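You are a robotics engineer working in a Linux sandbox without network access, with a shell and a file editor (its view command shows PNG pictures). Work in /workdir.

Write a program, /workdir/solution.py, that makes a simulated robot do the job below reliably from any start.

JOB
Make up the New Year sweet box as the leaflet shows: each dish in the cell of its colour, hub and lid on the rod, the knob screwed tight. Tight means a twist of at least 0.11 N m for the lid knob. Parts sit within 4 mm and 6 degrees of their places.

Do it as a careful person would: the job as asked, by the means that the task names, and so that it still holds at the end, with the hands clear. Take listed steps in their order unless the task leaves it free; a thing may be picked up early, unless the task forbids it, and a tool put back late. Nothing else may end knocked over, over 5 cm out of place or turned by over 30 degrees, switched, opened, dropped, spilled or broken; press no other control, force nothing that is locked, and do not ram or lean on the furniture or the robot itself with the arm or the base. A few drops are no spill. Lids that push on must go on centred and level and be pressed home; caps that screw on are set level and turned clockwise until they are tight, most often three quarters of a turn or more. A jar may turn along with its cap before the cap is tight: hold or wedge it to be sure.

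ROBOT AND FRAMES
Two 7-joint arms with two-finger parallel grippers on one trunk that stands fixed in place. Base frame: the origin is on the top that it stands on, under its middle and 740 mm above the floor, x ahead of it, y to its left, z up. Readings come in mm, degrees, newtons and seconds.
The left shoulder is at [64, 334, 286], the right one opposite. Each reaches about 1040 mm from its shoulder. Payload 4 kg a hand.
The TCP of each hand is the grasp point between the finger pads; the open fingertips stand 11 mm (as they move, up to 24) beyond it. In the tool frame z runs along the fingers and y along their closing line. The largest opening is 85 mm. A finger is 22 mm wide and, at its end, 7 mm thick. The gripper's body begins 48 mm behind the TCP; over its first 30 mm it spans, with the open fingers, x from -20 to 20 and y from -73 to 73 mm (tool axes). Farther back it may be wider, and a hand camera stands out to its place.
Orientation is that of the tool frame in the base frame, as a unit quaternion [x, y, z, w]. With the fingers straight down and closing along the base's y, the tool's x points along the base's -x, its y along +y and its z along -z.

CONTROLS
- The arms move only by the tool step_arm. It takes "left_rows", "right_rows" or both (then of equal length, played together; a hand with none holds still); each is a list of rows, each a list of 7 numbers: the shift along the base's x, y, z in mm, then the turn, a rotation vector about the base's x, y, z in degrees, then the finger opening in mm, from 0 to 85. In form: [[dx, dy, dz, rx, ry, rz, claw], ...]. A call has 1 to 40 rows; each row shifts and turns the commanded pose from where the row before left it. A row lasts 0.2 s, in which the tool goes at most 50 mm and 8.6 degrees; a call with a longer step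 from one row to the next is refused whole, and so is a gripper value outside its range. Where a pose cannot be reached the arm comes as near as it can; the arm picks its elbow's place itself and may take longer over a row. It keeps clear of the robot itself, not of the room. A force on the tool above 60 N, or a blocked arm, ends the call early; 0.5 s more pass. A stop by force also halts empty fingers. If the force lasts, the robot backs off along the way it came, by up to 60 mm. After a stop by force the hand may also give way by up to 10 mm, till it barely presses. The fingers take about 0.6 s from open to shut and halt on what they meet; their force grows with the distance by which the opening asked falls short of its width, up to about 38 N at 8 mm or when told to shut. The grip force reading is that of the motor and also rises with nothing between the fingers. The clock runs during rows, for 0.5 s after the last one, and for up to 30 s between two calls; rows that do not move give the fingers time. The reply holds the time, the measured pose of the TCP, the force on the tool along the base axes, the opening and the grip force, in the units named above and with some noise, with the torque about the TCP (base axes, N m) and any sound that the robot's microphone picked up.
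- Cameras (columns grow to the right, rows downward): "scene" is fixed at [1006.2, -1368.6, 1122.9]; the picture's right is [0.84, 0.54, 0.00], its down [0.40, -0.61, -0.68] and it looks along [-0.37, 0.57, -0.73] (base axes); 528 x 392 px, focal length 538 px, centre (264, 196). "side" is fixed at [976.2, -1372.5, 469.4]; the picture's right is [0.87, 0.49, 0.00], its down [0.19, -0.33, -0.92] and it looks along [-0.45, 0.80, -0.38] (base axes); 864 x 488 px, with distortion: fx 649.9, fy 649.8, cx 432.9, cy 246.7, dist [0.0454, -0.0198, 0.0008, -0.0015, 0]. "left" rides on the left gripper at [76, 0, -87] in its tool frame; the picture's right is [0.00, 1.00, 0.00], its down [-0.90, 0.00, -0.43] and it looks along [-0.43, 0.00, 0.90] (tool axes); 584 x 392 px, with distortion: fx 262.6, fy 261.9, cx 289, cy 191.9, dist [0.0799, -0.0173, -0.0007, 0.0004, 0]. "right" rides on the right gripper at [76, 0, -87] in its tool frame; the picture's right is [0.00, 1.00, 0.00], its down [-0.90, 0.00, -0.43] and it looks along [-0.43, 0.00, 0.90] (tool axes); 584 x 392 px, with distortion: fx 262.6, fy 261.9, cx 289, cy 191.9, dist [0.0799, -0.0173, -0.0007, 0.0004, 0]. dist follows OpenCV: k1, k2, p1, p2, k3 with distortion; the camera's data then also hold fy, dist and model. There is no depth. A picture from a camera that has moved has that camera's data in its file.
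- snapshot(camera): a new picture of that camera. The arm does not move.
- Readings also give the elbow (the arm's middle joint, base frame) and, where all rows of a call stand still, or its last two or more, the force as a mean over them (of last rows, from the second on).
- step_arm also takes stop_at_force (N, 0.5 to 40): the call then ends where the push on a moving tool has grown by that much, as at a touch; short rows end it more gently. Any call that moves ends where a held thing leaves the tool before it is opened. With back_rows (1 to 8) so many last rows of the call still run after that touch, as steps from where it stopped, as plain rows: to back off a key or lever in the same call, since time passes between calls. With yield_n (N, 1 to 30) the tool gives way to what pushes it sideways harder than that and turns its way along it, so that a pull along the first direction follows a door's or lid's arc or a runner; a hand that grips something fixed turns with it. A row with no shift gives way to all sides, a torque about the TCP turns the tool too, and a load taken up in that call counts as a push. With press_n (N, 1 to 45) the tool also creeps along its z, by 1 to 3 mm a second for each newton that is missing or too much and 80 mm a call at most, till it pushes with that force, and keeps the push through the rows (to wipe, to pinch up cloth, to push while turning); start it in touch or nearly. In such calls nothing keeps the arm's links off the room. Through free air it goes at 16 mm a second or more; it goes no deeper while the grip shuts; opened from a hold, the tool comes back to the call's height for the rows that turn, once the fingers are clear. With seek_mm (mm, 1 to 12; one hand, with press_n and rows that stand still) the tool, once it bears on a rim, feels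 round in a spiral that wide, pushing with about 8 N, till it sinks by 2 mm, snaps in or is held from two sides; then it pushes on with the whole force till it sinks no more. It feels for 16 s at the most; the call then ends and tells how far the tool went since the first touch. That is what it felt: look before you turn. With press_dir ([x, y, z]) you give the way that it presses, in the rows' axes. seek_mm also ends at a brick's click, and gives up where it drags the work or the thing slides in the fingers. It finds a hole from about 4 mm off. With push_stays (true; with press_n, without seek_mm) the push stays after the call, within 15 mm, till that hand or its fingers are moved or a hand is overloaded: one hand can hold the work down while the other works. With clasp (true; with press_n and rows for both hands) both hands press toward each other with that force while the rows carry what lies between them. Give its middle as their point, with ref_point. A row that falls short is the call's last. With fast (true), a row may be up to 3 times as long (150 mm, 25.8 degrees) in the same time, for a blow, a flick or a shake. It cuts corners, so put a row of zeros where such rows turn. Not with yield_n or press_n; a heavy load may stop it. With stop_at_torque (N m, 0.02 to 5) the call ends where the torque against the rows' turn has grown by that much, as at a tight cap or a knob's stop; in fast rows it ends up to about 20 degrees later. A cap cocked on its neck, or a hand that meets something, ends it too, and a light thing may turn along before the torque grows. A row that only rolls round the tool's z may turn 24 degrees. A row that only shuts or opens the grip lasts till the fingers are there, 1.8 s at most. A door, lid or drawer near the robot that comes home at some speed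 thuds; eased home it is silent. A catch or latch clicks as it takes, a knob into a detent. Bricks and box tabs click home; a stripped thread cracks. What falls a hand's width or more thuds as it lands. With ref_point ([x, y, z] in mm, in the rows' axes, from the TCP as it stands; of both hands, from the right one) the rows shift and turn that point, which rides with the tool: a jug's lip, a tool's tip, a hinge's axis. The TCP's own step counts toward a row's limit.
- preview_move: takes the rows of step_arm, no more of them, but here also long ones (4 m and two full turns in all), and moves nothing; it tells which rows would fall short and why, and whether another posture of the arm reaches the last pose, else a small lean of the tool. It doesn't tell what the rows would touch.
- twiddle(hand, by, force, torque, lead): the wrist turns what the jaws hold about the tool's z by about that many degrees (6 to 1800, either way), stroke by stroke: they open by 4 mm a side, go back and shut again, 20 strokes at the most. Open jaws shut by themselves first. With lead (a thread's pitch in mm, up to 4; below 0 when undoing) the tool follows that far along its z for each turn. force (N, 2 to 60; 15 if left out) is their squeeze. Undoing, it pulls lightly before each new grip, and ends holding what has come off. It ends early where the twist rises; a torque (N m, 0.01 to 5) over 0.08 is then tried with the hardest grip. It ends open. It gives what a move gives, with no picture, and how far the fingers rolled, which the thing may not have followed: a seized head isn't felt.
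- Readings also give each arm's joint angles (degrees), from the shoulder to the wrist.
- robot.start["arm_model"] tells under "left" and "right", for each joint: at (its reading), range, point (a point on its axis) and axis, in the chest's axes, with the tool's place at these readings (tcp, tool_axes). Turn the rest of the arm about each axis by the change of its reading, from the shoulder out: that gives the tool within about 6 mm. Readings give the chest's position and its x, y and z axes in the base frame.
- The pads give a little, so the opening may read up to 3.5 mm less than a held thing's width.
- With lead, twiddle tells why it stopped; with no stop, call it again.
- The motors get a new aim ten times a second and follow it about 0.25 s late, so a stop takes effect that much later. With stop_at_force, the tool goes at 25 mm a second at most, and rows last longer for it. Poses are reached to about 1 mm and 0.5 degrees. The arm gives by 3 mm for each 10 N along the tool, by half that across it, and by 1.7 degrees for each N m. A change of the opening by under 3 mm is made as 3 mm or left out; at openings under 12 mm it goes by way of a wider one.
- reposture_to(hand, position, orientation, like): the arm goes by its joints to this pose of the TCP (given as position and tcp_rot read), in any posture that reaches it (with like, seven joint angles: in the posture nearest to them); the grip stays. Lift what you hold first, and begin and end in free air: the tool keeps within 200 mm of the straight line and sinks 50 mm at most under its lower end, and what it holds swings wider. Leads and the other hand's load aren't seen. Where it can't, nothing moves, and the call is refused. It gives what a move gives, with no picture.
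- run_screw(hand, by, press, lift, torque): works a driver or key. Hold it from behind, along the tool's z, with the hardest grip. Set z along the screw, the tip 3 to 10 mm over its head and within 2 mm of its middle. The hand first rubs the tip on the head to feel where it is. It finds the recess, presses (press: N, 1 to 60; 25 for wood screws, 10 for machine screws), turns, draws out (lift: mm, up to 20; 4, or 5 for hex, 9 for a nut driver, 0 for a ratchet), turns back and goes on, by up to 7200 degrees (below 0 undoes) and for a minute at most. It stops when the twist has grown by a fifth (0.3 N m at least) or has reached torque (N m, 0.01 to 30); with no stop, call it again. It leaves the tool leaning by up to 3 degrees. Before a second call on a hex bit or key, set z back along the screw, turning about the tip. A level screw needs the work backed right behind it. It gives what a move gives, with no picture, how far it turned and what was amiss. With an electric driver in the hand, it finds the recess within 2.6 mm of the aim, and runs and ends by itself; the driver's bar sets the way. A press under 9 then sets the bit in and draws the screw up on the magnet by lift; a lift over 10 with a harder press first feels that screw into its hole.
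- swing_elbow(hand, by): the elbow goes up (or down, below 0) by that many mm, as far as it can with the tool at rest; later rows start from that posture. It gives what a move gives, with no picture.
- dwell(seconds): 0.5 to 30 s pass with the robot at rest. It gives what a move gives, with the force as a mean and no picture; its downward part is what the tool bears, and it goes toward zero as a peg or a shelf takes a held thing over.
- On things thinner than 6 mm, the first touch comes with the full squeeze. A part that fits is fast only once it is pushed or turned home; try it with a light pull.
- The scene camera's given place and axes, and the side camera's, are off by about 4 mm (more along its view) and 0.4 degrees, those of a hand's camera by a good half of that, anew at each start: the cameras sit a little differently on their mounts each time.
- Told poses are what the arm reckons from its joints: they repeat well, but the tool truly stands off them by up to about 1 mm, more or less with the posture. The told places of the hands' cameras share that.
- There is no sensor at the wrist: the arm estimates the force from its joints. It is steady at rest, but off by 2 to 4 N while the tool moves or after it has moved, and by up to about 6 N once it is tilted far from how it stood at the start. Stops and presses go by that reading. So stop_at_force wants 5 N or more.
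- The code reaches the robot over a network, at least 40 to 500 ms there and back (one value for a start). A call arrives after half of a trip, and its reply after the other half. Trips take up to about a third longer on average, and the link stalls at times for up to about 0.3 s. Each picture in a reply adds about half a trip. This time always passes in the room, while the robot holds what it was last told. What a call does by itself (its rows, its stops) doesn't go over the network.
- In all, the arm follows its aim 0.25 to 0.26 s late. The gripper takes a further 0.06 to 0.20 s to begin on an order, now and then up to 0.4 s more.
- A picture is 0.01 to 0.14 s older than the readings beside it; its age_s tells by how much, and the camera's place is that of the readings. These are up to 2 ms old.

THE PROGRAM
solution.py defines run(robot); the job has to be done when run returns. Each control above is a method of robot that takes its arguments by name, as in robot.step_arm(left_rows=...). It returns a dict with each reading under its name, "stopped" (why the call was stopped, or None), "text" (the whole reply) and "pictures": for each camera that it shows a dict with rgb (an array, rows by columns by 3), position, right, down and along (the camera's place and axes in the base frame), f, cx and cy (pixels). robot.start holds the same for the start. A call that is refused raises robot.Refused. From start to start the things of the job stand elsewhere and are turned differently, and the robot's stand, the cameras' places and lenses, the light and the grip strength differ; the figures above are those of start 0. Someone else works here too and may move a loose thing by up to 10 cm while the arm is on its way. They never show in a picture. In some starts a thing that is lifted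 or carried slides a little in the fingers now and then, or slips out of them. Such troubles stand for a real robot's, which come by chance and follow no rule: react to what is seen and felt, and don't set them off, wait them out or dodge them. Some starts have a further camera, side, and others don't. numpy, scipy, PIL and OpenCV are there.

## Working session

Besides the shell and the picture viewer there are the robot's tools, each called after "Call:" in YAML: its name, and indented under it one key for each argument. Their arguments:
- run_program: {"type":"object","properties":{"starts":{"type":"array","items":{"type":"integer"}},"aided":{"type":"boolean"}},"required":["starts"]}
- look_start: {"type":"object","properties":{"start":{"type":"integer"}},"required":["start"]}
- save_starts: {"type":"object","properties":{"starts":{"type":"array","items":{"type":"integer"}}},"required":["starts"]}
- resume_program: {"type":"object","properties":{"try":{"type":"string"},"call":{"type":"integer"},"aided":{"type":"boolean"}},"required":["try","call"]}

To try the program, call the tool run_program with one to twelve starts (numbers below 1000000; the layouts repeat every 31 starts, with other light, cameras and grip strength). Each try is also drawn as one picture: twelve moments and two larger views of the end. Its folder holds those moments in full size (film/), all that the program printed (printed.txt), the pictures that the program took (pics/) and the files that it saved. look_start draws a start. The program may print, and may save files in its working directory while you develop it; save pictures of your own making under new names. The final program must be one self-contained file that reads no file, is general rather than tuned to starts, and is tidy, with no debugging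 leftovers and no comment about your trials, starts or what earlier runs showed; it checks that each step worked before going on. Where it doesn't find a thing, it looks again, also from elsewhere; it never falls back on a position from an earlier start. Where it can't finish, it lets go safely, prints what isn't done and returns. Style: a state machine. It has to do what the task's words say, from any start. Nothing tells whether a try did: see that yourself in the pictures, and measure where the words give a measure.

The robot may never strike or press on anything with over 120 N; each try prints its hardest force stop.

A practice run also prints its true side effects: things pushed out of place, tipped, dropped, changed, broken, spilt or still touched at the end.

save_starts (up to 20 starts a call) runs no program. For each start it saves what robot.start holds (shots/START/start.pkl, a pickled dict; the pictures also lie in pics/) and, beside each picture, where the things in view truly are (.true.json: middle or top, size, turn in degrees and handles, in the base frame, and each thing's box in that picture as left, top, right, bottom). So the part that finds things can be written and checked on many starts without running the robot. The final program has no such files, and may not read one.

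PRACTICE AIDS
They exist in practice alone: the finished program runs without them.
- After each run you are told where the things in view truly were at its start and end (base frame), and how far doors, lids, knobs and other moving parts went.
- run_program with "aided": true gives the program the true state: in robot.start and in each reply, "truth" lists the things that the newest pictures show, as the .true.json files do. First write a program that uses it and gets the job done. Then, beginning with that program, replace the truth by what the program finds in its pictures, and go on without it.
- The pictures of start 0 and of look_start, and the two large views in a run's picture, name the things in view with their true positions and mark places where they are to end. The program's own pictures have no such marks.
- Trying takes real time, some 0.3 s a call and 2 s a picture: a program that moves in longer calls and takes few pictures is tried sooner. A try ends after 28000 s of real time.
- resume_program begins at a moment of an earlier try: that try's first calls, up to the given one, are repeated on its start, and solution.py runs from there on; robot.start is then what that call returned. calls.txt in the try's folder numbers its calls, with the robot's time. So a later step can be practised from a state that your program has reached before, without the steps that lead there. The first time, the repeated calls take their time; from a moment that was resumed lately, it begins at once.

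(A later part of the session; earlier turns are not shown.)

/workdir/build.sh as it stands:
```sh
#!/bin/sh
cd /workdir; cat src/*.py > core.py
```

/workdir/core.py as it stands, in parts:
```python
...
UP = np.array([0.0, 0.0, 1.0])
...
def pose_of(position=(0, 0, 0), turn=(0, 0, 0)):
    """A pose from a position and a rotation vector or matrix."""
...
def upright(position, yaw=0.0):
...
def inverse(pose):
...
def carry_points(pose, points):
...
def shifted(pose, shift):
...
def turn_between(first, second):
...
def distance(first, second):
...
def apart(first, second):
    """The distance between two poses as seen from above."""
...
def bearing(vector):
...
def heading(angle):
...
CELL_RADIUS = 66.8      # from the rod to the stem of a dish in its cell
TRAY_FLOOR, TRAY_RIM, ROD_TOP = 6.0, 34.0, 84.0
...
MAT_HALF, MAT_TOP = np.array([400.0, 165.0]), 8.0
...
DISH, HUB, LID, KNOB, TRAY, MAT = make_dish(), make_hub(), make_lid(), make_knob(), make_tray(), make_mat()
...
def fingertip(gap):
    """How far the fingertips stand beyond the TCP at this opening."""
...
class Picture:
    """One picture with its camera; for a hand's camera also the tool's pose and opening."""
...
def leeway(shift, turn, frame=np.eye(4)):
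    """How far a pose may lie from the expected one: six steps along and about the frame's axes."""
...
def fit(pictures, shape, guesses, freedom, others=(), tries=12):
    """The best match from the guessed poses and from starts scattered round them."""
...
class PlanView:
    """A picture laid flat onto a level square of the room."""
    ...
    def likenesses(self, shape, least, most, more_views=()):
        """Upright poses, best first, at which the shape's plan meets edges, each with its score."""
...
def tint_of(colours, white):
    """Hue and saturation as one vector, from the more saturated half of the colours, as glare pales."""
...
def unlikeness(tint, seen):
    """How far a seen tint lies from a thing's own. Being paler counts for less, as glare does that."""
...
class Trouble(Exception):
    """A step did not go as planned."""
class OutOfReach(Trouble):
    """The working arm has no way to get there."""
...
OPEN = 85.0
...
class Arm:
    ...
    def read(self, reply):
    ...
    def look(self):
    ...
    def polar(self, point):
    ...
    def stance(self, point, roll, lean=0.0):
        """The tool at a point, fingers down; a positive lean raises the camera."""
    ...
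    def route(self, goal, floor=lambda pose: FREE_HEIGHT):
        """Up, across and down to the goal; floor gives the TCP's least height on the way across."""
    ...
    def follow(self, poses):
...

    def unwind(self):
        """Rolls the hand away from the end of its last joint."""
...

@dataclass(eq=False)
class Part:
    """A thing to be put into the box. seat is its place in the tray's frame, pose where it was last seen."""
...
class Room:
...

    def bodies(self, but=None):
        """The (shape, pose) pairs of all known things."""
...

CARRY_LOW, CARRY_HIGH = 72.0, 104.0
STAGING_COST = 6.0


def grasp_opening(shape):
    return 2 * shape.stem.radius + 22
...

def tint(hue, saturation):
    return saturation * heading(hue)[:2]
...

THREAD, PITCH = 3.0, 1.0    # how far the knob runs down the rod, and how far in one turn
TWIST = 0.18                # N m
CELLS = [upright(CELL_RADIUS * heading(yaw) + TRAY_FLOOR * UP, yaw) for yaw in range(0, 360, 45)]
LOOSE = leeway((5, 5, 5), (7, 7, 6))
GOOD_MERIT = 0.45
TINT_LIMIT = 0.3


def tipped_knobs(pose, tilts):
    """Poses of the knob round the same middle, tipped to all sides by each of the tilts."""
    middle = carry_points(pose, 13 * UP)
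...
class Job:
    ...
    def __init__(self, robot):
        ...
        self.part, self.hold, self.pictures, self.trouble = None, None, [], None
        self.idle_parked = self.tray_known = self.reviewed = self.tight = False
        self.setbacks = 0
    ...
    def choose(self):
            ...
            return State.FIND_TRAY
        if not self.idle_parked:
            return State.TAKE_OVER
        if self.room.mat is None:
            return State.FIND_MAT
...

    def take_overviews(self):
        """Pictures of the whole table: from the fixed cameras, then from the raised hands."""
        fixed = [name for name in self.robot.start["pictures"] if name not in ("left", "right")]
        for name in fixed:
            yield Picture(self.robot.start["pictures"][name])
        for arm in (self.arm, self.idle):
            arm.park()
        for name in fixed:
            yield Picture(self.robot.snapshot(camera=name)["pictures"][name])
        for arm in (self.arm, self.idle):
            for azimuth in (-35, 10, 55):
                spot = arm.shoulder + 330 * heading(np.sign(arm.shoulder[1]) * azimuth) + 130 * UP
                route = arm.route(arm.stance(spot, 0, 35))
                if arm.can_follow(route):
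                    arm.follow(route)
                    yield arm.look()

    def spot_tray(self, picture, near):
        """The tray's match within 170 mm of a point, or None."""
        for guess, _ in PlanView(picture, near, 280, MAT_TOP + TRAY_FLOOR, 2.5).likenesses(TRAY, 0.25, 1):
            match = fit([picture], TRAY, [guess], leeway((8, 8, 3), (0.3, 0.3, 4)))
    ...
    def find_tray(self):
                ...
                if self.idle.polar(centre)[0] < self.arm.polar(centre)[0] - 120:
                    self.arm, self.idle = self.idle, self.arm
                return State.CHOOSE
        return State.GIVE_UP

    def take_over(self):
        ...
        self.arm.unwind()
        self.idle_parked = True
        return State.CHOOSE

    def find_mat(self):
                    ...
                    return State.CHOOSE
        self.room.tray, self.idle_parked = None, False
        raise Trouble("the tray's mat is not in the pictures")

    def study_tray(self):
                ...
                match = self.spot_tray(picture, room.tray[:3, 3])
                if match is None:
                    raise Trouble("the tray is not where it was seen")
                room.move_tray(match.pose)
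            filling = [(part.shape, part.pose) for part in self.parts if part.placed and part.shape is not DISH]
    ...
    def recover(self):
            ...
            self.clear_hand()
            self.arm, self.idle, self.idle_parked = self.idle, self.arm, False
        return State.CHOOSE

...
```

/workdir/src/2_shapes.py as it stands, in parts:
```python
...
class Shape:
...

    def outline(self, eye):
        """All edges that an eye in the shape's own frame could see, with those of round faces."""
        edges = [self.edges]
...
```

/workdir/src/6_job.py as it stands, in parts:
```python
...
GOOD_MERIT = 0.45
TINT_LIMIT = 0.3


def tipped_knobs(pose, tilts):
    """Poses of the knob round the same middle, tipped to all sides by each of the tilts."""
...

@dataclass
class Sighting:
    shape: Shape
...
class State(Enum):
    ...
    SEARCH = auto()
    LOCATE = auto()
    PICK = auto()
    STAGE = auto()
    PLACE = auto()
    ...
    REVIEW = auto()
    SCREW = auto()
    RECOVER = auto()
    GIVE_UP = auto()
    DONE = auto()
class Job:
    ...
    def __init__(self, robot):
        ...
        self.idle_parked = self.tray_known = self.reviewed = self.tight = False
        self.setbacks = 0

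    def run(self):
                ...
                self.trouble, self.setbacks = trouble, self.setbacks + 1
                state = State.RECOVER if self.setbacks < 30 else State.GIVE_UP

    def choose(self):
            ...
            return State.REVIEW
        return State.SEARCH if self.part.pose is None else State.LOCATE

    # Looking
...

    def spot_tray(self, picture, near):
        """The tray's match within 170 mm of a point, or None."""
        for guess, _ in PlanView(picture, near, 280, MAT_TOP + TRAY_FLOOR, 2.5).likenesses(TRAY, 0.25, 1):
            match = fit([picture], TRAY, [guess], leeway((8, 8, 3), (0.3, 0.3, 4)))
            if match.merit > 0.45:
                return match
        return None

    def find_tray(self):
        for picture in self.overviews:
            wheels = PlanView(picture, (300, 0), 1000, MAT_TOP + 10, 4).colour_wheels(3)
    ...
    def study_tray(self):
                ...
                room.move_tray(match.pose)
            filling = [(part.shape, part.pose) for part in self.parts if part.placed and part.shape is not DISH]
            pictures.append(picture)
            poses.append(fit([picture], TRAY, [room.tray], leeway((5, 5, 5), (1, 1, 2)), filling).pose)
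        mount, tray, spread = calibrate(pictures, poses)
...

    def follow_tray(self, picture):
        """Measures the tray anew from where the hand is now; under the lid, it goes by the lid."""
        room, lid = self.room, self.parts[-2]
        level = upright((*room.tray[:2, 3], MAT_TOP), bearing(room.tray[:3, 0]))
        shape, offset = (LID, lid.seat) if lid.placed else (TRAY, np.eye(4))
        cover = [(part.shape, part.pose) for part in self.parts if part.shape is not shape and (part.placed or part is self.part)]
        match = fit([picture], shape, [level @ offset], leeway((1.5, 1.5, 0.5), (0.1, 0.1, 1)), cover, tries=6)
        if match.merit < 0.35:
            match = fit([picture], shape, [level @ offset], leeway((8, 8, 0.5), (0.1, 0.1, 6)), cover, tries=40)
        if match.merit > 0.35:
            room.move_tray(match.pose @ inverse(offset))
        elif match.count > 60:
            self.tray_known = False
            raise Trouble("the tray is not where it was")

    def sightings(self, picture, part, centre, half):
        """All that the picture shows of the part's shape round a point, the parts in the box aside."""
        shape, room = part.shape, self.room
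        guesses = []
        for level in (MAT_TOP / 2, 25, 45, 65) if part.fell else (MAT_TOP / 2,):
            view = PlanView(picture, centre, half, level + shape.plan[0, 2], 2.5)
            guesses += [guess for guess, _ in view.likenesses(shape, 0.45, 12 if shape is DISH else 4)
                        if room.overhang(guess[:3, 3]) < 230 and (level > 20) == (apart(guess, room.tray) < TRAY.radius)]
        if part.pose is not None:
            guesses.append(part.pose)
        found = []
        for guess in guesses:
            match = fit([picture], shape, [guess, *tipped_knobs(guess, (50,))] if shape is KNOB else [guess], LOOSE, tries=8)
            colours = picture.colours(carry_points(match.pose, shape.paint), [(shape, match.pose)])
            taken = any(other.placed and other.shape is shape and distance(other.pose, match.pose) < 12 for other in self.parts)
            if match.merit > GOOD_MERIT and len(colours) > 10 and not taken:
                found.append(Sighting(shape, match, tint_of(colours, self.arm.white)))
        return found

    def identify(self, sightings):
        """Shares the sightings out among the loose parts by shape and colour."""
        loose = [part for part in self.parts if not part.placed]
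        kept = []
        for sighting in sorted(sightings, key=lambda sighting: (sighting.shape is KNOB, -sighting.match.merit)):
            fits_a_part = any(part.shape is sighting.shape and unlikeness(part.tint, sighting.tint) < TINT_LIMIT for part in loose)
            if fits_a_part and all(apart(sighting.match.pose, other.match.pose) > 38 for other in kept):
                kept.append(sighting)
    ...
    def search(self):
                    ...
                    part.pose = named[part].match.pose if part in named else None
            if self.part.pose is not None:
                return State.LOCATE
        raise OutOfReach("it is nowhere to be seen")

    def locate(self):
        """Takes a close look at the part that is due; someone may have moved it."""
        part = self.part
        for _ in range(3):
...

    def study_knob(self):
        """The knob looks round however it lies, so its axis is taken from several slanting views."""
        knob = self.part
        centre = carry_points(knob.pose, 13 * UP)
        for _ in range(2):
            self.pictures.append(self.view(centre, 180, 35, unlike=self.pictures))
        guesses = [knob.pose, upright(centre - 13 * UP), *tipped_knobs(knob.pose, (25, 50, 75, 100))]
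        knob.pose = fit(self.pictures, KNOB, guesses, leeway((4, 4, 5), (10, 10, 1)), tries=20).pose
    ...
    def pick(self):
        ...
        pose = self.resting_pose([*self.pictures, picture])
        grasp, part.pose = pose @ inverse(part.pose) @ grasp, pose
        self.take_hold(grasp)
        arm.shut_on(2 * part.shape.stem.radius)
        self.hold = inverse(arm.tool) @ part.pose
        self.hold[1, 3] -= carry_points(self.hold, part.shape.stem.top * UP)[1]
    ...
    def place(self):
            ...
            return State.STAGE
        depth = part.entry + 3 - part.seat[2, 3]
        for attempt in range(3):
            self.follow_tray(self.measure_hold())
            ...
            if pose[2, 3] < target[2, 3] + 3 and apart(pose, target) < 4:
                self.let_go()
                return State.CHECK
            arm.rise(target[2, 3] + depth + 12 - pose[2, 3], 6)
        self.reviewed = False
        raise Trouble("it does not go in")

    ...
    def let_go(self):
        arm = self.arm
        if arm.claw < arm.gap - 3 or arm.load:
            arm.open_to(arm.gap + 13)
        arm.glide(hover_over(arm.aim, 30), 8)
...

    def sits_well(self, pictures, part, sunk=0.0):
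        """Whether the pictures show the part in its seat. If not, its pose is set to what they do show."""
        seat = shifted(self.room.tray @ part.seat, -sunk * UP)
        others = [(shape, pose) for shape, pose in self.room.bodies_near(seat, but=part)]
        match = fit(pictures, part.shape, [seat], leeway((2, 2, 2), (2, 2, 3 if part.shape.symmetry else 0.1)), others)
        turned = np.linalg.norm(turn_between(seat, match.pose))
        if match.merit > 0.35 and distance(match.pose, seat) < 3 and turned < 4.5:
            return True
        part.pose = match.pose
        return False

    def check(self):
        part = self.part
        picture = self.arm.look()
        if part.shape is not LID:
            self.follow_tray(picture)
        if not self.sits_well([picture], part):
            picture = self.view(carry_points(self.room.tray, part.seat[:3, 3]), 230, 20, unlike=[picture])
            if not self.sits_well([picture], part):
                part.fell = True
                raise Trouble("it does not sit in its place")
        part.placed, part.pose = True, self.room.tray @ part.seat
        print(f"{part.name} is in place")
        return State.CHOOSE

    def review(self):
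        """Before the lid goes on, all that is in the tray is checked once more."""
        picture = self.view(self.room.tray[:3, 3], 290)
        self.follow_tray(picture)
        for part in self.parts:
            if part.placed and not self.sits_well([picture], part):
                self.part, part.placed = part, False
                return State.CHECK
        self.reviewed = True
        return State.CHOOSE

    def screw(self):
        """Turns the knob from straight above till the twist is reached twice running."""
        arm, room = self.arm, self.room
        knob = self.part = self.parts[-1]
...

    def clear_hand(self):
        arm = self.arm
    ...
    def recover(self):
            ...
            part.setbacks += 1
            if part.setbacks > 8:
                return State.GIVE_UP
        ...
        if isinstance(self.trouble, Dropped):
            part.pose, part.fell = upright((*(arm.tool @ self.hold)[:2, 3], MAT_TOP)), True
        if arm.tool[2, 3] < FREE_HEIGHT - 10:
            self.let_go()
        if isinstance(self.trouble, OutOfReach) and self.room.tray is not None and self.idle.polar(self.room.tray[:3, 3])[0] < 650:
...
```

```bash
cd /workdir; python3 - <<'E'
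from ed import rep
import re
p='/workdir/src/6_job.py'; s=open(p).read()
def cut(s,a,b,new):
    i=s.index(a); j=s.index(b,i); return s[:i]+new+s[j:]

s=cut(s,'    def spot_tray(','    def find_tray(','''    def spot_tray(self, picture, near):
        """The match of the tray, with all that is in it, round a point, or None."""
        filled = any(dish.placed for dish in self.dishes)
        guesses = [guess @ upright(-rise * UP, yaw) for rise in ((0, DISH.deck) if filled else (0,))
                   for guess, _ in PlanView(picture, near, 280, MAT_TOP + TRAY_FLOOR + rise, 2.5).likenesses(TRAY, 0.2, 1)
                   for yaw in range(0, 360 if filled else 45, 45)]
        match = fit([picture], self.room.box(), guesses, leeway((8, 8, 3), (0.3, 0.3, 4))) if guesses else None
        return match if match and match.merit > 0.45 else None

''')
s=s.replace('''            filling = [(part.shape, part.pose) for part in self.parts if part.placed and part.shape is not DISH]
''','').replace('poses.append(fit([picture], TRAY, [room.tray], leeway((5, 5, 5), (1, 1, 2)), filling).pose)','poses.append(fit([picture], room.box(), [room.tray], leeway((5, 5, 5), (1, 1, 2))).pose)')
s=cut(s,'    def follow_tray(','    def identify(','''    def follow_tray(self, picture):
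        """Measures the tray, with all that is in it, anew from where the hand is now."""
        room = self.room
        level = upright((*room.tray[:2, 3], MAT_TOP), bearing(room.tray[:3, 0]))
        cover = [(part.shape, part.pose) for part in self.parts
                 if not part.placed and part.pose is not None and room.on_tray(part.shape, part.pose)]
        match = fit([picture], room.box(), [level], leeway((1.5, 1.5, 0.5), (0.1, 0.1, 1)), cover, tries=6)
        if match.merit < 0.55:
            moved = fit([picture], room.box(), [level], leeway((8, 8, 0.5), (0.1, 0.1, 6)), cover, tries=30)
            match = moved if moved.merit > match.merit + 0.05 else match
        if match.merit > 0.38:
            room.move_tray(match.pose)
        elif match.count > 60:
            self.tray_known = False
            raise Trouble("the tray is not where it was")

    def tint_at(self, pictures, shape, pose, others=()):
        """The tint that the pictures show where the shape has its colour, or None if that is out of view."""
        paint = carry_points(pose, shape.paint)
        colours = np.vstack([picture.colours(paint, [(shape, pose), *others]) for picture in pictures])
        return tint_of(colours, self.arm.white) if len(colours) > 10 else None

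    def sightings(self, picture, part, centre, half):
        """All that the picture shows of the part's shape round a point, the tray aside."""
        shape, room = part.shape, self.room
        view = PlanView(picture, centre, half, MAT_TOP / 2 + shape.plan[0, 2], 2.5)
        guesses = [guess for guess, _ in view.likenesses(shape, 0.45, 12 if shape is DISH else 4)
                   if room.overhang(guess[:3, 3]) < 230 and apart(guess, room.tray) > TRAY.radius]
        found = []
        for guess in guesses + ([] if part.pose is None else [part.pose]):
            match = fit([picture], shape, [guess, *tipped(shape, guess, (50,) if shape is KNOB else ())], LOOSE, tries=8)
            seen = self.tint_at([picture], shape, match.pose)
            if match.merit > GOOD_MERIT and seen is not None:
                found.append(Sighting(shape, match, seen))
        return found

''')
s=cut(s,'def tipped_knobs(','@dataclass\nclass Sighting','''def tipped(shape, pose, tilts):
    """Poses of a part round the same middle, tipped to all sides by each of the tilts."""
    middle = carry_points(pose, shape.middle)
    return [pose_of(middle, tilt * heading(way)) @ upright((0, 0, 0), bearing(pose[:3, 0])) @ pose_of(-shape.middle)
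            for tilt in tilts for way in range(0, 360, 30)]


''')
s=s.replace('''        centre = carry_points(knob.pose, 13 * UP)
''','''        centre = carry_points(knob.pose, KNOB.middle)
''').replace('guesses = [knob.pose, upright(centre - 13 * UP), *tipped_knobs(knob.pose, (25, 50, 75, 100))]','guesses = [knob.pose, upright(centre - KNOB.middle), *tipped(KNOB, knob.pose, (25, 50, 75, 100))]')
open(p,'w').write(s)
rep(2,'''    def outline(self, eye):
        """All edges''','''    @property
    def middle(self):
        return 0.8 * self.deck * UP

    def outline(self, eye):
        """All edges''')
rep(5,'''    def bodies(self, but=None):''','''    def box(self):
        """The tray with the parts that are in it, as one thing."""
        return Assembly([(TRAY, np.eye(4)), *((part.shape, part.seat) for part in self.parts if part.placed)], TRAY_RIM)

    def on_tray(self, shape, pose):
        """Whether a thing at this pose reaches over the tray."""
        return apart(pose, self.tray) < TRAY.radius + shape.radius

    def bodies(self, but=None):''')
E
./build.sh; cat > e5.py <<'E'
# spot_tray on filled trays; joint two-view phantoms
from ds import *
import glob,time
from multiprocessing import Pool
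class J(Job):
    def __init__(s): pass
def work(d):
    R=Run(d[5:]); fs=R.fits; out=[]; rng=np.random.default_rng(0)
    ft=[f for f in fs if f['who']=='follow_tray' and f['caller'] in('review','check','screw')]
    for f in [ft[0],ft[2],ft[4],ft[6],[x for x in ft if x['caller']=='review'][0],ft[-2]]:
        j=J(); j.room=Room(()); j.parts=j.room.parts=[Part(a,SH[a],None,inverse(f['tray'])@b,0,b,True) for a,b in f['others'] if apart(b,f['tray'])<100]
        if f['shape']=='LID': j.parts.append(Part('l',LID,None,upright(34*UP),0,None,True))
        j.dishes=[p for p in j.parts if p.shape is DISH]
        m=j.spot_tray(R.pic(f['pics'][0]),f['tray'][:3,3]+(40,30,0))
        out.append('%d:'%len(j.parts)+('None' if m is None else '%.2f/%.1f/%.0f'%(m.merit,apart(m.pose,f['tray']),turn_between(m.pose,f['tray'])[2])))
    st=[f for f in fs if f['who']=='study_tray']; P=[R.pic(f['pics'][0]) for f in st[2:4]]; tray=st[-1]['pose']; ms=[]
    for level in (14,30,45,60):
        for g,_ in PlanView(P[0],tray[:3,3],150,level+29,2.5).likenesses(DISH,.35,8):
            if apart(g,tray)<110: ms.append(fit(P,DISH,[g,*tipped(DISH,g,(15,))],LOOSE,tries=8).merit)
    return d[9:]+' '+' '.join(out)+' phantoms %d max %.2f'%(len(ms),max(ms,default=0))
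if __name__=='__main__':
    for r in Pool(2).map(work,sorted(glob.glob('runs/014_*'))): print(r)
E
time OMP_NUM_THREADS=1 python3 e5.py
```

```text
start10 1:0.62/0.4/0 3:0.46/0.1/-94 5:None 7:0.48/1.0/-89 9:0.69/0.4/-135 11:0.62/1.2/-179 phantoms 30 max 0.50
start13 1:0.63/0.1/45 3:0.49/0.2/-46 5:None 7:0.46/0.9/-1 9:0.66/1.3/-45 11:0.57/0.5/135 phantoms 29 max 0.46
start19 1:0.63/0.2/0 3:0.63/0.2/-180 5:None 7:None 9:0.74/0.5/-44 11:0.69/0.8/-90 phantoms 30 max 0.46
start22 1:0.68/0.1/-0 3:0.65/0.1/-135 5:0.55/0.2/0 7:0.62/0.2/90 9:0.76/0.3/-90 11:None phantoms 27 max 0.44
start26 1:0.66/0.2/-0 3:None 5:None 7:0.61/0.4/45 9:0.74/0.3/-89 11:0.64/1.6/-134 phantoms 29 max 0.51
start29 1:0.62/0.5/-45 3:None 5:None 7:0.59/0.2/46 9:0.67/0.2/1 11:0.58/1.0/-180 phantoms 26 max 0.45
start3 1:0.69/0.2/-45 3:0.66/0.2/180 5:0.48/0.4/-45 7:0.46/1.5/91 9:0.74/0.3/135 11:0.63/0.8/90 phantoms 30 max 0.53
start4 1:0.68/0.1/-0 3:None 5:None 7:0.60/0.6/45 9:0.72/0.3/-134 11:0.63/0.9/46 phantoms 31 max 0.52
start6 1:0.64/0.3/-0 3:None 5:None 7:0.57/0.5/45 9:0.64/0.0/45 11:0.52/0.8/-90 phantoms 28 max 0.52
start8 1:0.66/0.2/-0 3:None 5:0.46/0.3/45 7:None 9:0.74/0.2/-45 11:0.64/1.7/45 phantoms 29 max 0.50
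real	1m36.737s
user	2m36.873s
sys	0m0.456s
```

```bash
cd /workdir; python3 - <<'E'
from ed import rep
p='/workdir/src/6_job.py'; s=open(p).read()
def cut(s,a,b,new):
    i=s.index(a); j=s.index(b,i); return s[:i]+new+s[j:]
def sub(s,a,b):
    assert s.count(a)==1,(s.count(a),a); return s.replace(a,b)
s=sub(s,'    LOCATE = auto()\n','    LOCATE = auto()\n    TRACE = auto()\n')
s=sub(s,'    SCREW = auto()\n','    SCREW = auto()\n    UNSCREW = auto()\n')
s=sub(s,'''        return State.SEARCH if self.part.pose is None else State.LOCATE
''','''        if self.part.pose is None:
            return State.SEARCH
        return State.TRACE if self.part.fell else State.LOCATE
''')
s=sub(s,'''            if self.part.pose is not None:
                return State.LOCATE
        raise OutOfReach("it is nowhere to be seen")
''','''            if self.part.pose is not None:
                self.part.fell = False
                return State.LOCATE
        if self.part.fell:
            self.part.pose = room.tray
        raise OutOfReach("it is nowhere to be seen")
''')
s=sub(s,'''    def study_knob(self):''','''    def trace(self):
        """Looks from two sides for a part that has fallen or sits badly; it may lie askew, also on other things."""
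        part, shape, room = self.part, self.part.shape, self.room
        centre, seat = carry_points(part.pose, shape.middle), room.tray @ part.seat
        pictures = self.pictures = [self.view(centre, 220 + shape.radius)]
        pictures.append(self.view(centre, 190 + shape.radius, 20, unlike=pictures))
        guesses = [part.pose, seat]
        for picture in pictures:
            for level in range(5, 80, 18):
                view = PlanView(picture, centre, 110 + shape.radius, level + shape.plan[0, 2], 2.5)
                guesses += [guess for guess, _ in view.likenesses(shape, 0.3, 12 if shape is DISH else 4)]
        found = []
        for guess in guesses:
            seen = self.tint_at(pictures, shape, guess)
            if seen is None or self.likeliest(shape, seen) is not part:
                continue
            match = fit(pictures, shape, [guess, *tipped(shape, guess, (20, 50) if shape is KNOB else (18,))], LOOSE)
            found.append(match)
        best = max(found, key=lambda match: match.merit, default=None)
        if best is None or best.merit < (0.55 if room.on_tray(shape, best.pose) else GOOD_MERIT):
            part.pose = None
            raise Trouble("it is not where it fell")
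        part.pose = best.pose
        if distance(part.pose, seat) < 8 and self.sits_well(pictures, part):
            return self.count_in()
        if shape is KNOB:
            self.study_knob()
        return State.PICK

    def likeliest(self, shape, seen):
        """The part of this shape whose colour comes nearest to a seen tint, or None if none comes near."""
        part = min((part for part in self.parts if part.shape is shape), key=lambda part: unlikeness(part.tint, seen))
        return part if unlikeness(part.tint, seen) < 1.5 * TINT_LIMIT else None

    def study_knob(self):''')
s=sub(s,'''        for _ in range(2):
            self.pictures.append(self.view(centre, 180, 35, unlike=self.pictures))''','''        for _ in range(2):
            self.pictures.append(self.view(centre, 180, 35, unlike=self.pictures[-2:]))''')
s=sub(s,'''        if arm.claw < arm.gap - 3 or arm.load:
''','''        if arm.claw == 0:
''')
s=cut(s,'    def sits_well(','    def screw(','''    def sits_well(self, pictures, part, sunk=0.0):
        """Whether the pictures show the part in its seat. If not, its pose is set to what they do show."""
        shape, seat = part.shape, shifted(self.room.tray @ part.seat, -sunk * UP)
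        others, keyed = self.room.bodies_near(seat, but=part), bool(shape.symmetry)
        seated = fit(pictures, shape, [seat], leeway((1, 1, 0.3), (0.1, 0.1, 1.5 if keyed else 0.1)), others)
        free = fit(pictures, shape, [seat], leeway((3, 3, 4), (5, 5, 4 if keyed else 0.1)), others, tries=30)
        match = free if free.merit > seated.merit + 0.06 else seated
        seen = self.tint_at(pictures, shape, match.pose, others)
        coloured = seen is None or unlikeness(part.tint, seen) < 1.5 * TINT_LIMIT
        near = distance(match.pose, seat) < 3 and np.linalg.norm(turn_between(seat, match.pose)) < 4.5
        if match.merit > GOOD_MERIT and coloured and near:
            return True
        part.pose, part.placed, part.fell = match.pose, False, True
        return False

    def count_in(self):
        part = self.part
        part.pose, part.placed, part.fell = self.room.tray @ part.seat, True, False
        print(f"{part.name} is in place")
        return State.CHOOSE

    def check(self):
        picture = self.arm.look()
        self.follow_tray(picture)
        if not self.sits_well([picture], self.part):
            raise Trouble("it does not seem to sit in its place")
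        return self.count_in()

    def review(self):
        """Before the lid goes on, all that is in the tray is checked once more."""
        picture = self.view(self.room.tray[:3, 3], 290)
        self.follow_tray(picture)
        self.reviewed = True
        doubtful = [part.name for part in self.parts if part.placed and not self.sits_well([picture], part)]
        if doubtful:
            raise Trouble("to be looked at again: " + ", ".join(doubtful))
        return State.CHOOSE

''')
s=sub(s,'''                self.let_go()
                return State.CHECK
''','''                part.pose = pose
                self.let_go()
                return State.CHECK
''')
s=sub(s,'''        depth = part.entry + 3 - part.seat[2, 3]
''','''        depth, self.reviewed = part.entry + 3 - part.seat[2, 3], False
''')
s=sub(s,'''        self.reviewed = False
        raise Trouble("it does not go in")''','''        raise Trouble("it does not go in")''')
s=cut(s,'    def screw(','    def clear_hand(','''    def reach_for_knob(self):
        """Brings the open fingers round the knob on the rod, from straight above."""
        arm, room = self.arm, self.room
        knob = self.part = self.parts[-1]
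        grasp = arm.stance(knob.pose[:3, 3] + (KNOB.stem.keep_above + 1 + fingertip(30)) * UP, 0)
        arm.claw = OPEN
        arm.follow(arm.route(hover_over(grasp, 35)))
        self.follow_tray(arm.look())
        self.take_hold(shifted(grasp, np.r_[room.tray[:2, 3] - grasp[:2, 3], 0]))

    def screw(self):
        """Turns the knob till the twist is reached twice running, and checks that it has run down the rod."""
        arm, knob = self.arm, self.parts[-1]
        self.reach_for_knob()
        rolled, stops = 0.0, 0
        while stops < 2 and rolled < 360 * (THREAD / PITCH + 3):
            turn, twisted = arm.twiddle(720, PITCH, TWIST)
            rolled, stops = rolled + max(turn, 90), stops + 1 if twisted else 0
            self.turns += turn / 360
        self.let_go()
        pictures = [arm.look(), self.view(knob.pose[:3, 3], 190, 40)]
        self.follow_tray(pictures[0])
        if stops == 2 and self.turns < 0.5 * THREAD / PITCH:
            print("the knob has jammed on its way down")
            return State.UNSCREW
        if not self.sits_well(pictures, knob, THREAD):
            raise Trouble("it does not seem to have run down the rod")
        if stops < 2:
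            raise Trouble("it did not come tight")
        self.tight = True
        self.clear_hand()
        print("the box is made up and its knob is tight")
        return State.CHOOSE

    def unscrew(self):
        """Takes the knob off the rod again and sets it down, to be taken anew."""
        arm, knob = self.arm, self.parts[-1]
        self.reach_for_knob()
        arm.twiddle(-360 * (self.turns + 0.5), -PITCH, 2 * TWIST)
        arm.shut_on(2 * KNOB.stem.radius)
        self.hold, self.turns, knob.placed = inverse(arm.tool) @ knob.pose, 0.0, False
        knob.setbacks += 2
        if knob.setbacks > MOST_SETBACKS or arm.feel_to(shifted(arm.aim, 10 * UP)) > 3:
            arm.open_to(arm.gap + 13)
            return State.GIVE_UP
        return State.STAGE

''')
s=sub(s,'''        self.setbacks = 0
''','''        self.setbacks, self.turns = 0, 0.0
''')
s=sub(s,'part.setbacks > 8','part.setbacks > MOST_SETBACKS')
s=sub(s,'self.setbacks < 30','self.setbacks < 4 * MOST_SETBACKS')
s=sub(s,'TINT_LIMIT = 0.3\n','TINT_LIMIT = 0.3\nMOST_SETBACKS = 12          # with any one part\n')
s=sub(s,'''MAT_TOP)), True
''','''MAT_TOP)), True
            self.reviewed = False
''')
open(p,'w').write(s)
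rep(4,'''    def unwind(self):''','''    def twiddle(self, by, lead, torque):
        """Turns what is between the fingers; tells how far they rolled, and whether the twist was reached."""
        reply = self.robot.twiddle(hand=self.side, by=by, force=20, torque=torque, lead=lead)
        self.read(reply)
        self.aim, self.claw = self.tool, self.gap
        return abs(reply["fingers rolled"]), "twist" in (reply["stopped"] or "")

    def unwind(self):''')
E
./build.sh; sed -i "s/j.dishes=\[p for/[p.seat.__setitem__((2,3),6) for p in j.parts if p.shape in (DISH,HUB)]; j.dishes=[p for/" e5.py; sed -i 's/for level in (14,30,45,60)/for level in ()/' e5.py;  OMP_NUM_THREADS=1 python3 e5.py
```

```text
start10 1:0.72/0.5/0 3:None 5:None 7:0.55/0.9/1 9:0.69/0.4/-135 11:0.62/1.2/-179 phantoms 0 max 0.00
start13 1:0.74/0.1/45 3:0.58/0.1/-0 5:None 7:None 9:0.66/1.3/-45 11:0.57/0.5/135 phantoms 0 max 0.00
start19 1:0.73/0.3/0 3:0.73/0.3/0 5:0.56/0.6/-1 7:None 9:0.74/0.5/-44 11:0.69/0.8/-90 phantoms 0 max 0.00
start22 1:0.84/0.2/0 3:0.71/0.3/0 5:0.67/0.0/45 7:0.63/0.3/45 9:0.76/0.3/-90 11:None phantoms 0 max 0.00
start26 1:0.76/0.2/-0 3:None 5:None 7:0.71/0.3/-0 9:0.74/0.3/-89 11:0.64/1.6/-134 phantoms 0 max 0.00
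start29 1:0.69/0.5/-45 3:None 5:None 7:0.63/0.2/0 9:0.67/0.2/1 11:0.58/1.0/-180 phantoms 0 max 0.00
start3 1:0.81/0.2/-45 3:0.74/0.1/0 5:0.67/0.2/0 7:0.46/1.2/1 9:0.74/0.3/-45 11:0.63/0.8/90 phantoms 0 max 0.00
start4 1:0.81/0.1/-0 3:None 5:0.46/0.9/-4 7:0.75/0.3/0 9:0.72/0.3/-134 11:0.63/0.9/46 phantoms 0 max 0.00
start6 1:0.76/0.3/0 3:0.55/0.3/-0 5:0.54/0.6/-0 7:0.65/0.4/-0 9:0.64/0.0/45 11:0.52/0.8/-90 phantoms 0 max 0.00
start8 1:0.75/0.2/-0 3:None 5:0.67/0.4/0 7:None 9:0.74/0.2/-45 11:0.64/1.7/-135 phantoms 0 max 0.00
```

```bash
cd /workdir; python3 - <<'E'
from ed import rep
rep(6,'''        filled = any(dish.placed for dish in self.dishes)
        guesses = [guess @ upright(-rise * UP, yaw) for rise in ((0, DISH.deck) if filled else (0,))
                   for guess, _ in PlanView(picture, near, 280, MAT_TOP + TRAY_FLOOR + rise, 2.5).likenesses(TRAY, 0.2, 1)
                   for yaw in range(0, 360 if filled else 45, 45)]
''','''        if any(dish.placed for dish in self.dishes):
            rims = PlanView(picture, near, 280, MAT_TOP + TRAY_RIM, 2.5).likenesses(LID, 0.2, 2)
            guesses = [upright((*rim[:2, 3], MAT_TOP), yaw) for rim, _ in rims for yaw in np.arange(0, 360, 7.5)]
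        else:
            floors = PlanView(picture, near, 280, MAT_TOP + TRAY_FLOOR, 2.5).likenesses(TRAY, 0.25, 1)
            guesses = [floor for floor, _ in floors]
''')
E
./build.sh; time OMP_NUM_THREADS=1 python3 e5.py
```

```text
start10 1:0.72/0.5/0 3:0.73/0.2/0 5:0.71/0.3/-0 7:0.55/0.5/45 9:0.69/0.4/-90 11:None phantoms 0 max 0.00
start13 1:0.74/0.1/45 3:0.60/0.2/0 5:0.46/1.0/-0 7:0.65/0.3/0 9:0.62/1.5/-44 11:None phantoms 0 max 0.00
start19 1:0.73/0.3/0 3:None 5:None 7:None 9:0.74/0.5/-44 11:0.65/0.6/45 phantoms 0 max 0.00
start22 1:0.84/0.2/0 3:0.70/0.2/0 5:None 7:0.56/0.4/-0 9:0.76/0.2/-135 11:None phantoms 0 max 0.00
start26 1:0.76/0.2/-0 3:0.65/0.1/-0 5:0.71/0.2/-0 7:0.68/0.3/-0 9:0.74/0.3/-89 11:0.64/1.6/-44 phantoms 0 max 0.00
start29 1:0.69/0.5/-45 3:0.67/0.3/-0 5:0.51/0.5/-1 7:0.48/0.7/-180 9:0.67/0.3/136 11:0.58/1.0/-90 phantoms 0 max 0.00
start3 1:0.81/0.2/-45 3:0.74/0.1/0 5:0.59/0.8/-0 7:0.57/0.5/-45 9:0.71/0.3/-90 11:0.47/0.6/-0 phantoms 0 max 0.00
start4 1:0.81/0.1/-0 3:0.55/0.2/-0 5:0.71/0.3/0 7:0.76/0.4/0 9:0.71/0.3/91 11:0.62/0.5/-134 phantoms 0 max 0.00
start6 1:0.76/0.3/0 3:None 5:0.60/0.2/-0 7:None 9:0.53/1.3/1 11:0.53/0.7/45 phantoms 0 max 0.00
start8 1:0.75/0.2/-0 3:0.70/0.5/-0 5:0.67/0.4/0 7:0.70/0.4/-0 9:0.73/0.1/-0 11:None phantoms 0 max 0.00
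real	2m43.073s
user	4m26.697s
sys	0m0.413s
```

```bash
cd /workdir; python3 - <<'E'
from ed import rep
p='/workdir/src/6_job.py'; s=open(p).read()
def cut(s,a,b,new):
    i=s.index(a); j=s.index(b,i); return s[:i]+new+s[j:]
def sub(s,a,b):
    assert s.count(a)==1,(s.count(a),a); return s.replace(a,b)
s=cut(s,'    def sits_well(','    def count_in(','''    def sits_well(self, pictures, part):
        """Whether the pictures show the part in its seat."""
        shape, seat = part.shape, self.room.tray @ part.seat
        others, keyed = self.room.bodies_near(seat, but=part), bool(shape.symmetry)
        seated = fit(pictures, shape, [seat], leeway((1, 1, 0.3), (0.1, 0.1, 1.5 if keyed else 0.1)), others)
        free = fit(pictures, shape, [seat], leeway((3, 3, 4), (5, 5, 4 if keyed else 0.1)), others, tries=30)
        match = free if free.merit > seated.merit + 0.06 else seated
        seen = self.tint_at(pictures, shape, match.pose, others)
        coloured = seen is None or unlikeness(part.tint, seen) < 1.5 * TINT_LIMIT
        near = distance(match.pose, seat) < 3 and np.linalg.norm(turn_between(seat, match.pose)) < 4.5
        return match.merit > GOOD_MERIT and coloured and near

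''')
s=sub(s,'''        picture = self.arm.look()
        self.follow_tray(picture)
        if not self.sits_well([picture], self.part):''','''        picture, self.part.fell = self.arm.look(), True
        self.follow_tray(picture)
        if not self.sits_well([picture], self.part):''')
s=sub(s,'''        doubtful = [part.name for part in self.parts if part.placed and not self.sits_well([picture], part)]
        if doubtful:
            raise Trouble("to be looked at again: " + ", ".join(doubtful))
''','''        for part in [part for part in self.parts if part.placed and not self.sits_well([picture], part)]:
            print(f"{part.name} needs another look")
            part.placed, part.fell = False, True
''')
s=cut(s,'    def screw(','    def clear_hand(','''    def knob_is_down(self):
        """Whether the knob is seen to have run down the thread onto the lid."""
        knob = self.parts[-1]
        pictures = [self.arm.look(), self.view(knob.pose[:3, 3], 190, 40)]
        halfway = shifted(knob.pose, -THREAD / 2 * UP)
        match = fit(pictures, KNOB, [halfway], leeway((1, 1, 2), (0.1,) * 3), self.room.bodies_near(halfway, but=knob), tries=20)
        return match.merit > GOOD_MERIT and match.pose[2, 3] < halfway[2, 3]

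    def screw(self):
        """Turns the knob till the twist is reached twice running, at the end of the thread and not before."""
        self.reach_for_knob()
        stops = 0
        for _ in range(6):
            rolled, twisted = self.arm.twiddle(720, PITCH, TWIST)
            self.turns, stops = self.turns + rolled / 360, stops + 1 if twisted else 0
            if stops == 2 or self.turns > THREAD / PITCH + 2.5:
                break
        self.let_go()
        if stops < 2 or not (self.turns > 0.8 * THREAD / PITCH or self.knob_is_down()):
            print("the knob has not run down the thread")
            return State.UNSCREW
        self.tight = True
        self.clear_hand()
        print("the box is made up and its knob is tight")
        return State.CHOOSE

    def unscrew(self):
        """Takes the knob off the rod again and sets it down, to be taken anew."""
        arm, knob = self.arm, self.parts[-1]
        knob.setbacks += 3
        if knob.setbacks > MOST_SETBACKS:
            return State.GIVE_UP
        self.reach_for_knob()
        arm.twiddle(-360 * (min(self.turns, THREAD / PITCH) + 0.5), -PITCH, 2 * TWIST)
        self.hold, self.turns = inverse(arm.tool) @ knob.pose, 0.0
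        knob.placed, knob.fell = False, True
        arm.shut_on(2 * KNOB.stem.radius)
        if arm.feel_to(shifted(arm.aim, 10 * UP)) > 3:
            self.let_go()
            return State.GIVE_UP
        return State.STAGE

''')
s=cut(s,'    def take_overviews(','    def spot_tray(','''    def take_overviews(self):
        """Pictures of the whole table: from the fixed cameras, again with the arms drawn in, and from the raised hands."""
        fixed = [name for name in self.robot.start["pictures"] if name not in ("left", "right")]
        for _ in range(3):
            for name in fixed:
                yield Picture(self.robot.snapshot(camera=name)["pictures"][name])
            for arm in (self.arm, self.idle):
                arm.park()
            for name in fixed:
                yield Picture(self.robot.snapshot(camera=name)["pictures"][name])
            for arm in (self.arm, self.idle):
                for azimuth in (-35, 10, 55):
                    spot = arm.shoulder + 330 * heading(np.sign(arm.shoulder[1]) * azimuth) + 130 * UP
                    route = arm.route(arm.stance(spot, 0, 35))
                    if arm.can_follow(route):
                        arm.follow(route)
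                        yield arm.look()
                arm.park()

''')
s=sub(s,'''                if match is None:
                    raise''','''                if match is None:
                    room.tray = None
                    raise''')
s=sub(s,'''        self.room.tray, self.idle_parked = None, False
''','''        self.room.tray = None
''')
s=sub(s,'''                    self.arm, self.idle = self.idle, self.arm
                return State.CHOOSE
''','''                    self.arm, self.idle = self.idle, self.arm
                return State.TAKE_OVER
''')
s=sub(s,'''        if not self.idle_parked:
            return State.TAKE_OVER
''','')
s=sub(s,'''        self.idle_parked = True
''','')
s=sub(s,'self.idle_parked = self.tray_known =','self.tray_known =')
s=sub(s,'''            self.arm, self.idle, self.idle_parked = self.idle, self.arm, False
''','''            self.arm, self.idle = self.idle, self.arm
            return State.TAKE_OVER
''')
# constants before use
s=sub(s,'''THREAD, PITCH = 3.0, 1.0    # how far the knob runs down the rod, and how far in one turn
TWIST = 0.18                # N m
CELLS = [upright(CELL_RADIUS * heading(yaw) + TRAY_FLOOR * UP, yaw) for yaw in range(0, 360, 45)]
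LOOSE = leeway((5, 5, 5), (7, 7, 6))
GOOD_MERIT = 0.45
TINT_LIMIT = 0.3
MOST_SETBACKS = 12          # with any one part


''','')
s=sub(s,'''def tint(hue, saturation):''','''THREAD, PITCH = 3.0, 1.0    # how far the knob runs down the rod, and how far in one turn
TWIST = 0.18                # N m, with a margin over the 0.11 that counts as tight
CELLS = [upright(CELL_RADIUS * heading(yaw) + TRAY_FLOOR * UP, yaw) for yaw in range(0, 360, 45)]
LOOSE = leeway((5, 5, 5), (7, 7, 6))
GOOD_MERIT = 0.45
TINT_LIMIT = 0.3
MOST_SETBACKS = 12          # with any one part


def tint(hue, saturation):''')
open(p,'w').write(s)
rep(5,'''CARRY_LOW, CARRY_HIGH = 72.0, 104.0
STAGING_COST = 6.0


''','')
rep(5,'''@dataclass(eq=False)
class Part:''','''CARRY_LOW, CARRY_HIGH = 72.0, 104.0     # heights at which a held part passes over the loose things, and over the rod
STAGING_COST = 6.0                      # of having to set a part down and take it anew


@dataclass(eq=False)
class Part:''')
E
./build.sh; python3 -c "import core"; awk 'length>130{print FILENAME": "FNR" "length}' src/*.py; cp core.py solution.py; wc -l solution.py
```

```text
src/6_job.py: 266 131
src/6_job.py: 609 131
1574 solution.py
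```

```bash
cd /workdir; python3 - <<'E'
from ed import rep
rep(6,'''            fits_a_part = any(part.shape is sighting.shape and unlikeness(part.tint, sighting.tint) < TINT_LIMIT for part in loose)
            if fits_a_part and all(''','''            misses = [unlikeness(part.tint, sighting.tint) for part in loose if part.shape is sighting.shape]
            if min(misses) < TINT_LIMIT and all(''') if 'fits_a_part' in open('src/6_job.py').read() else None
E
awk 'length>130{print FILENAME": "FNR" "$0}' src/*.py
```

```text
src/6_job.py: 609         if isinstance(self.trouble, OutOfReach) and self.room.tray is not None and self.idle.polar(self.room.tray[:3, 3])[0] < 650:
```

```bash
cd /workdir; python3 - <<'E'
from ed import rep
rep(6,'''        if isinstance(self.trouble, OutOfReach) and self.room.tray is not None and self.idle.polar(self.room.tray[:3, 3])[0] < 650:
''','''        other_can_reach = self.room.tray is not None and self.idle.polar(self.room.tray[:3, 3])[0] < 650
        if isinstance(self.trouble, OutOfReach) and other_can_reach:
''')
E
./build.sh; cp core.py solution.py; python3 -m pyflakes solution.py 2>&1 | head; awk 'length>130' solution.py | wc -l
```

```text
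python3.13: No module named pyflakes
0
```

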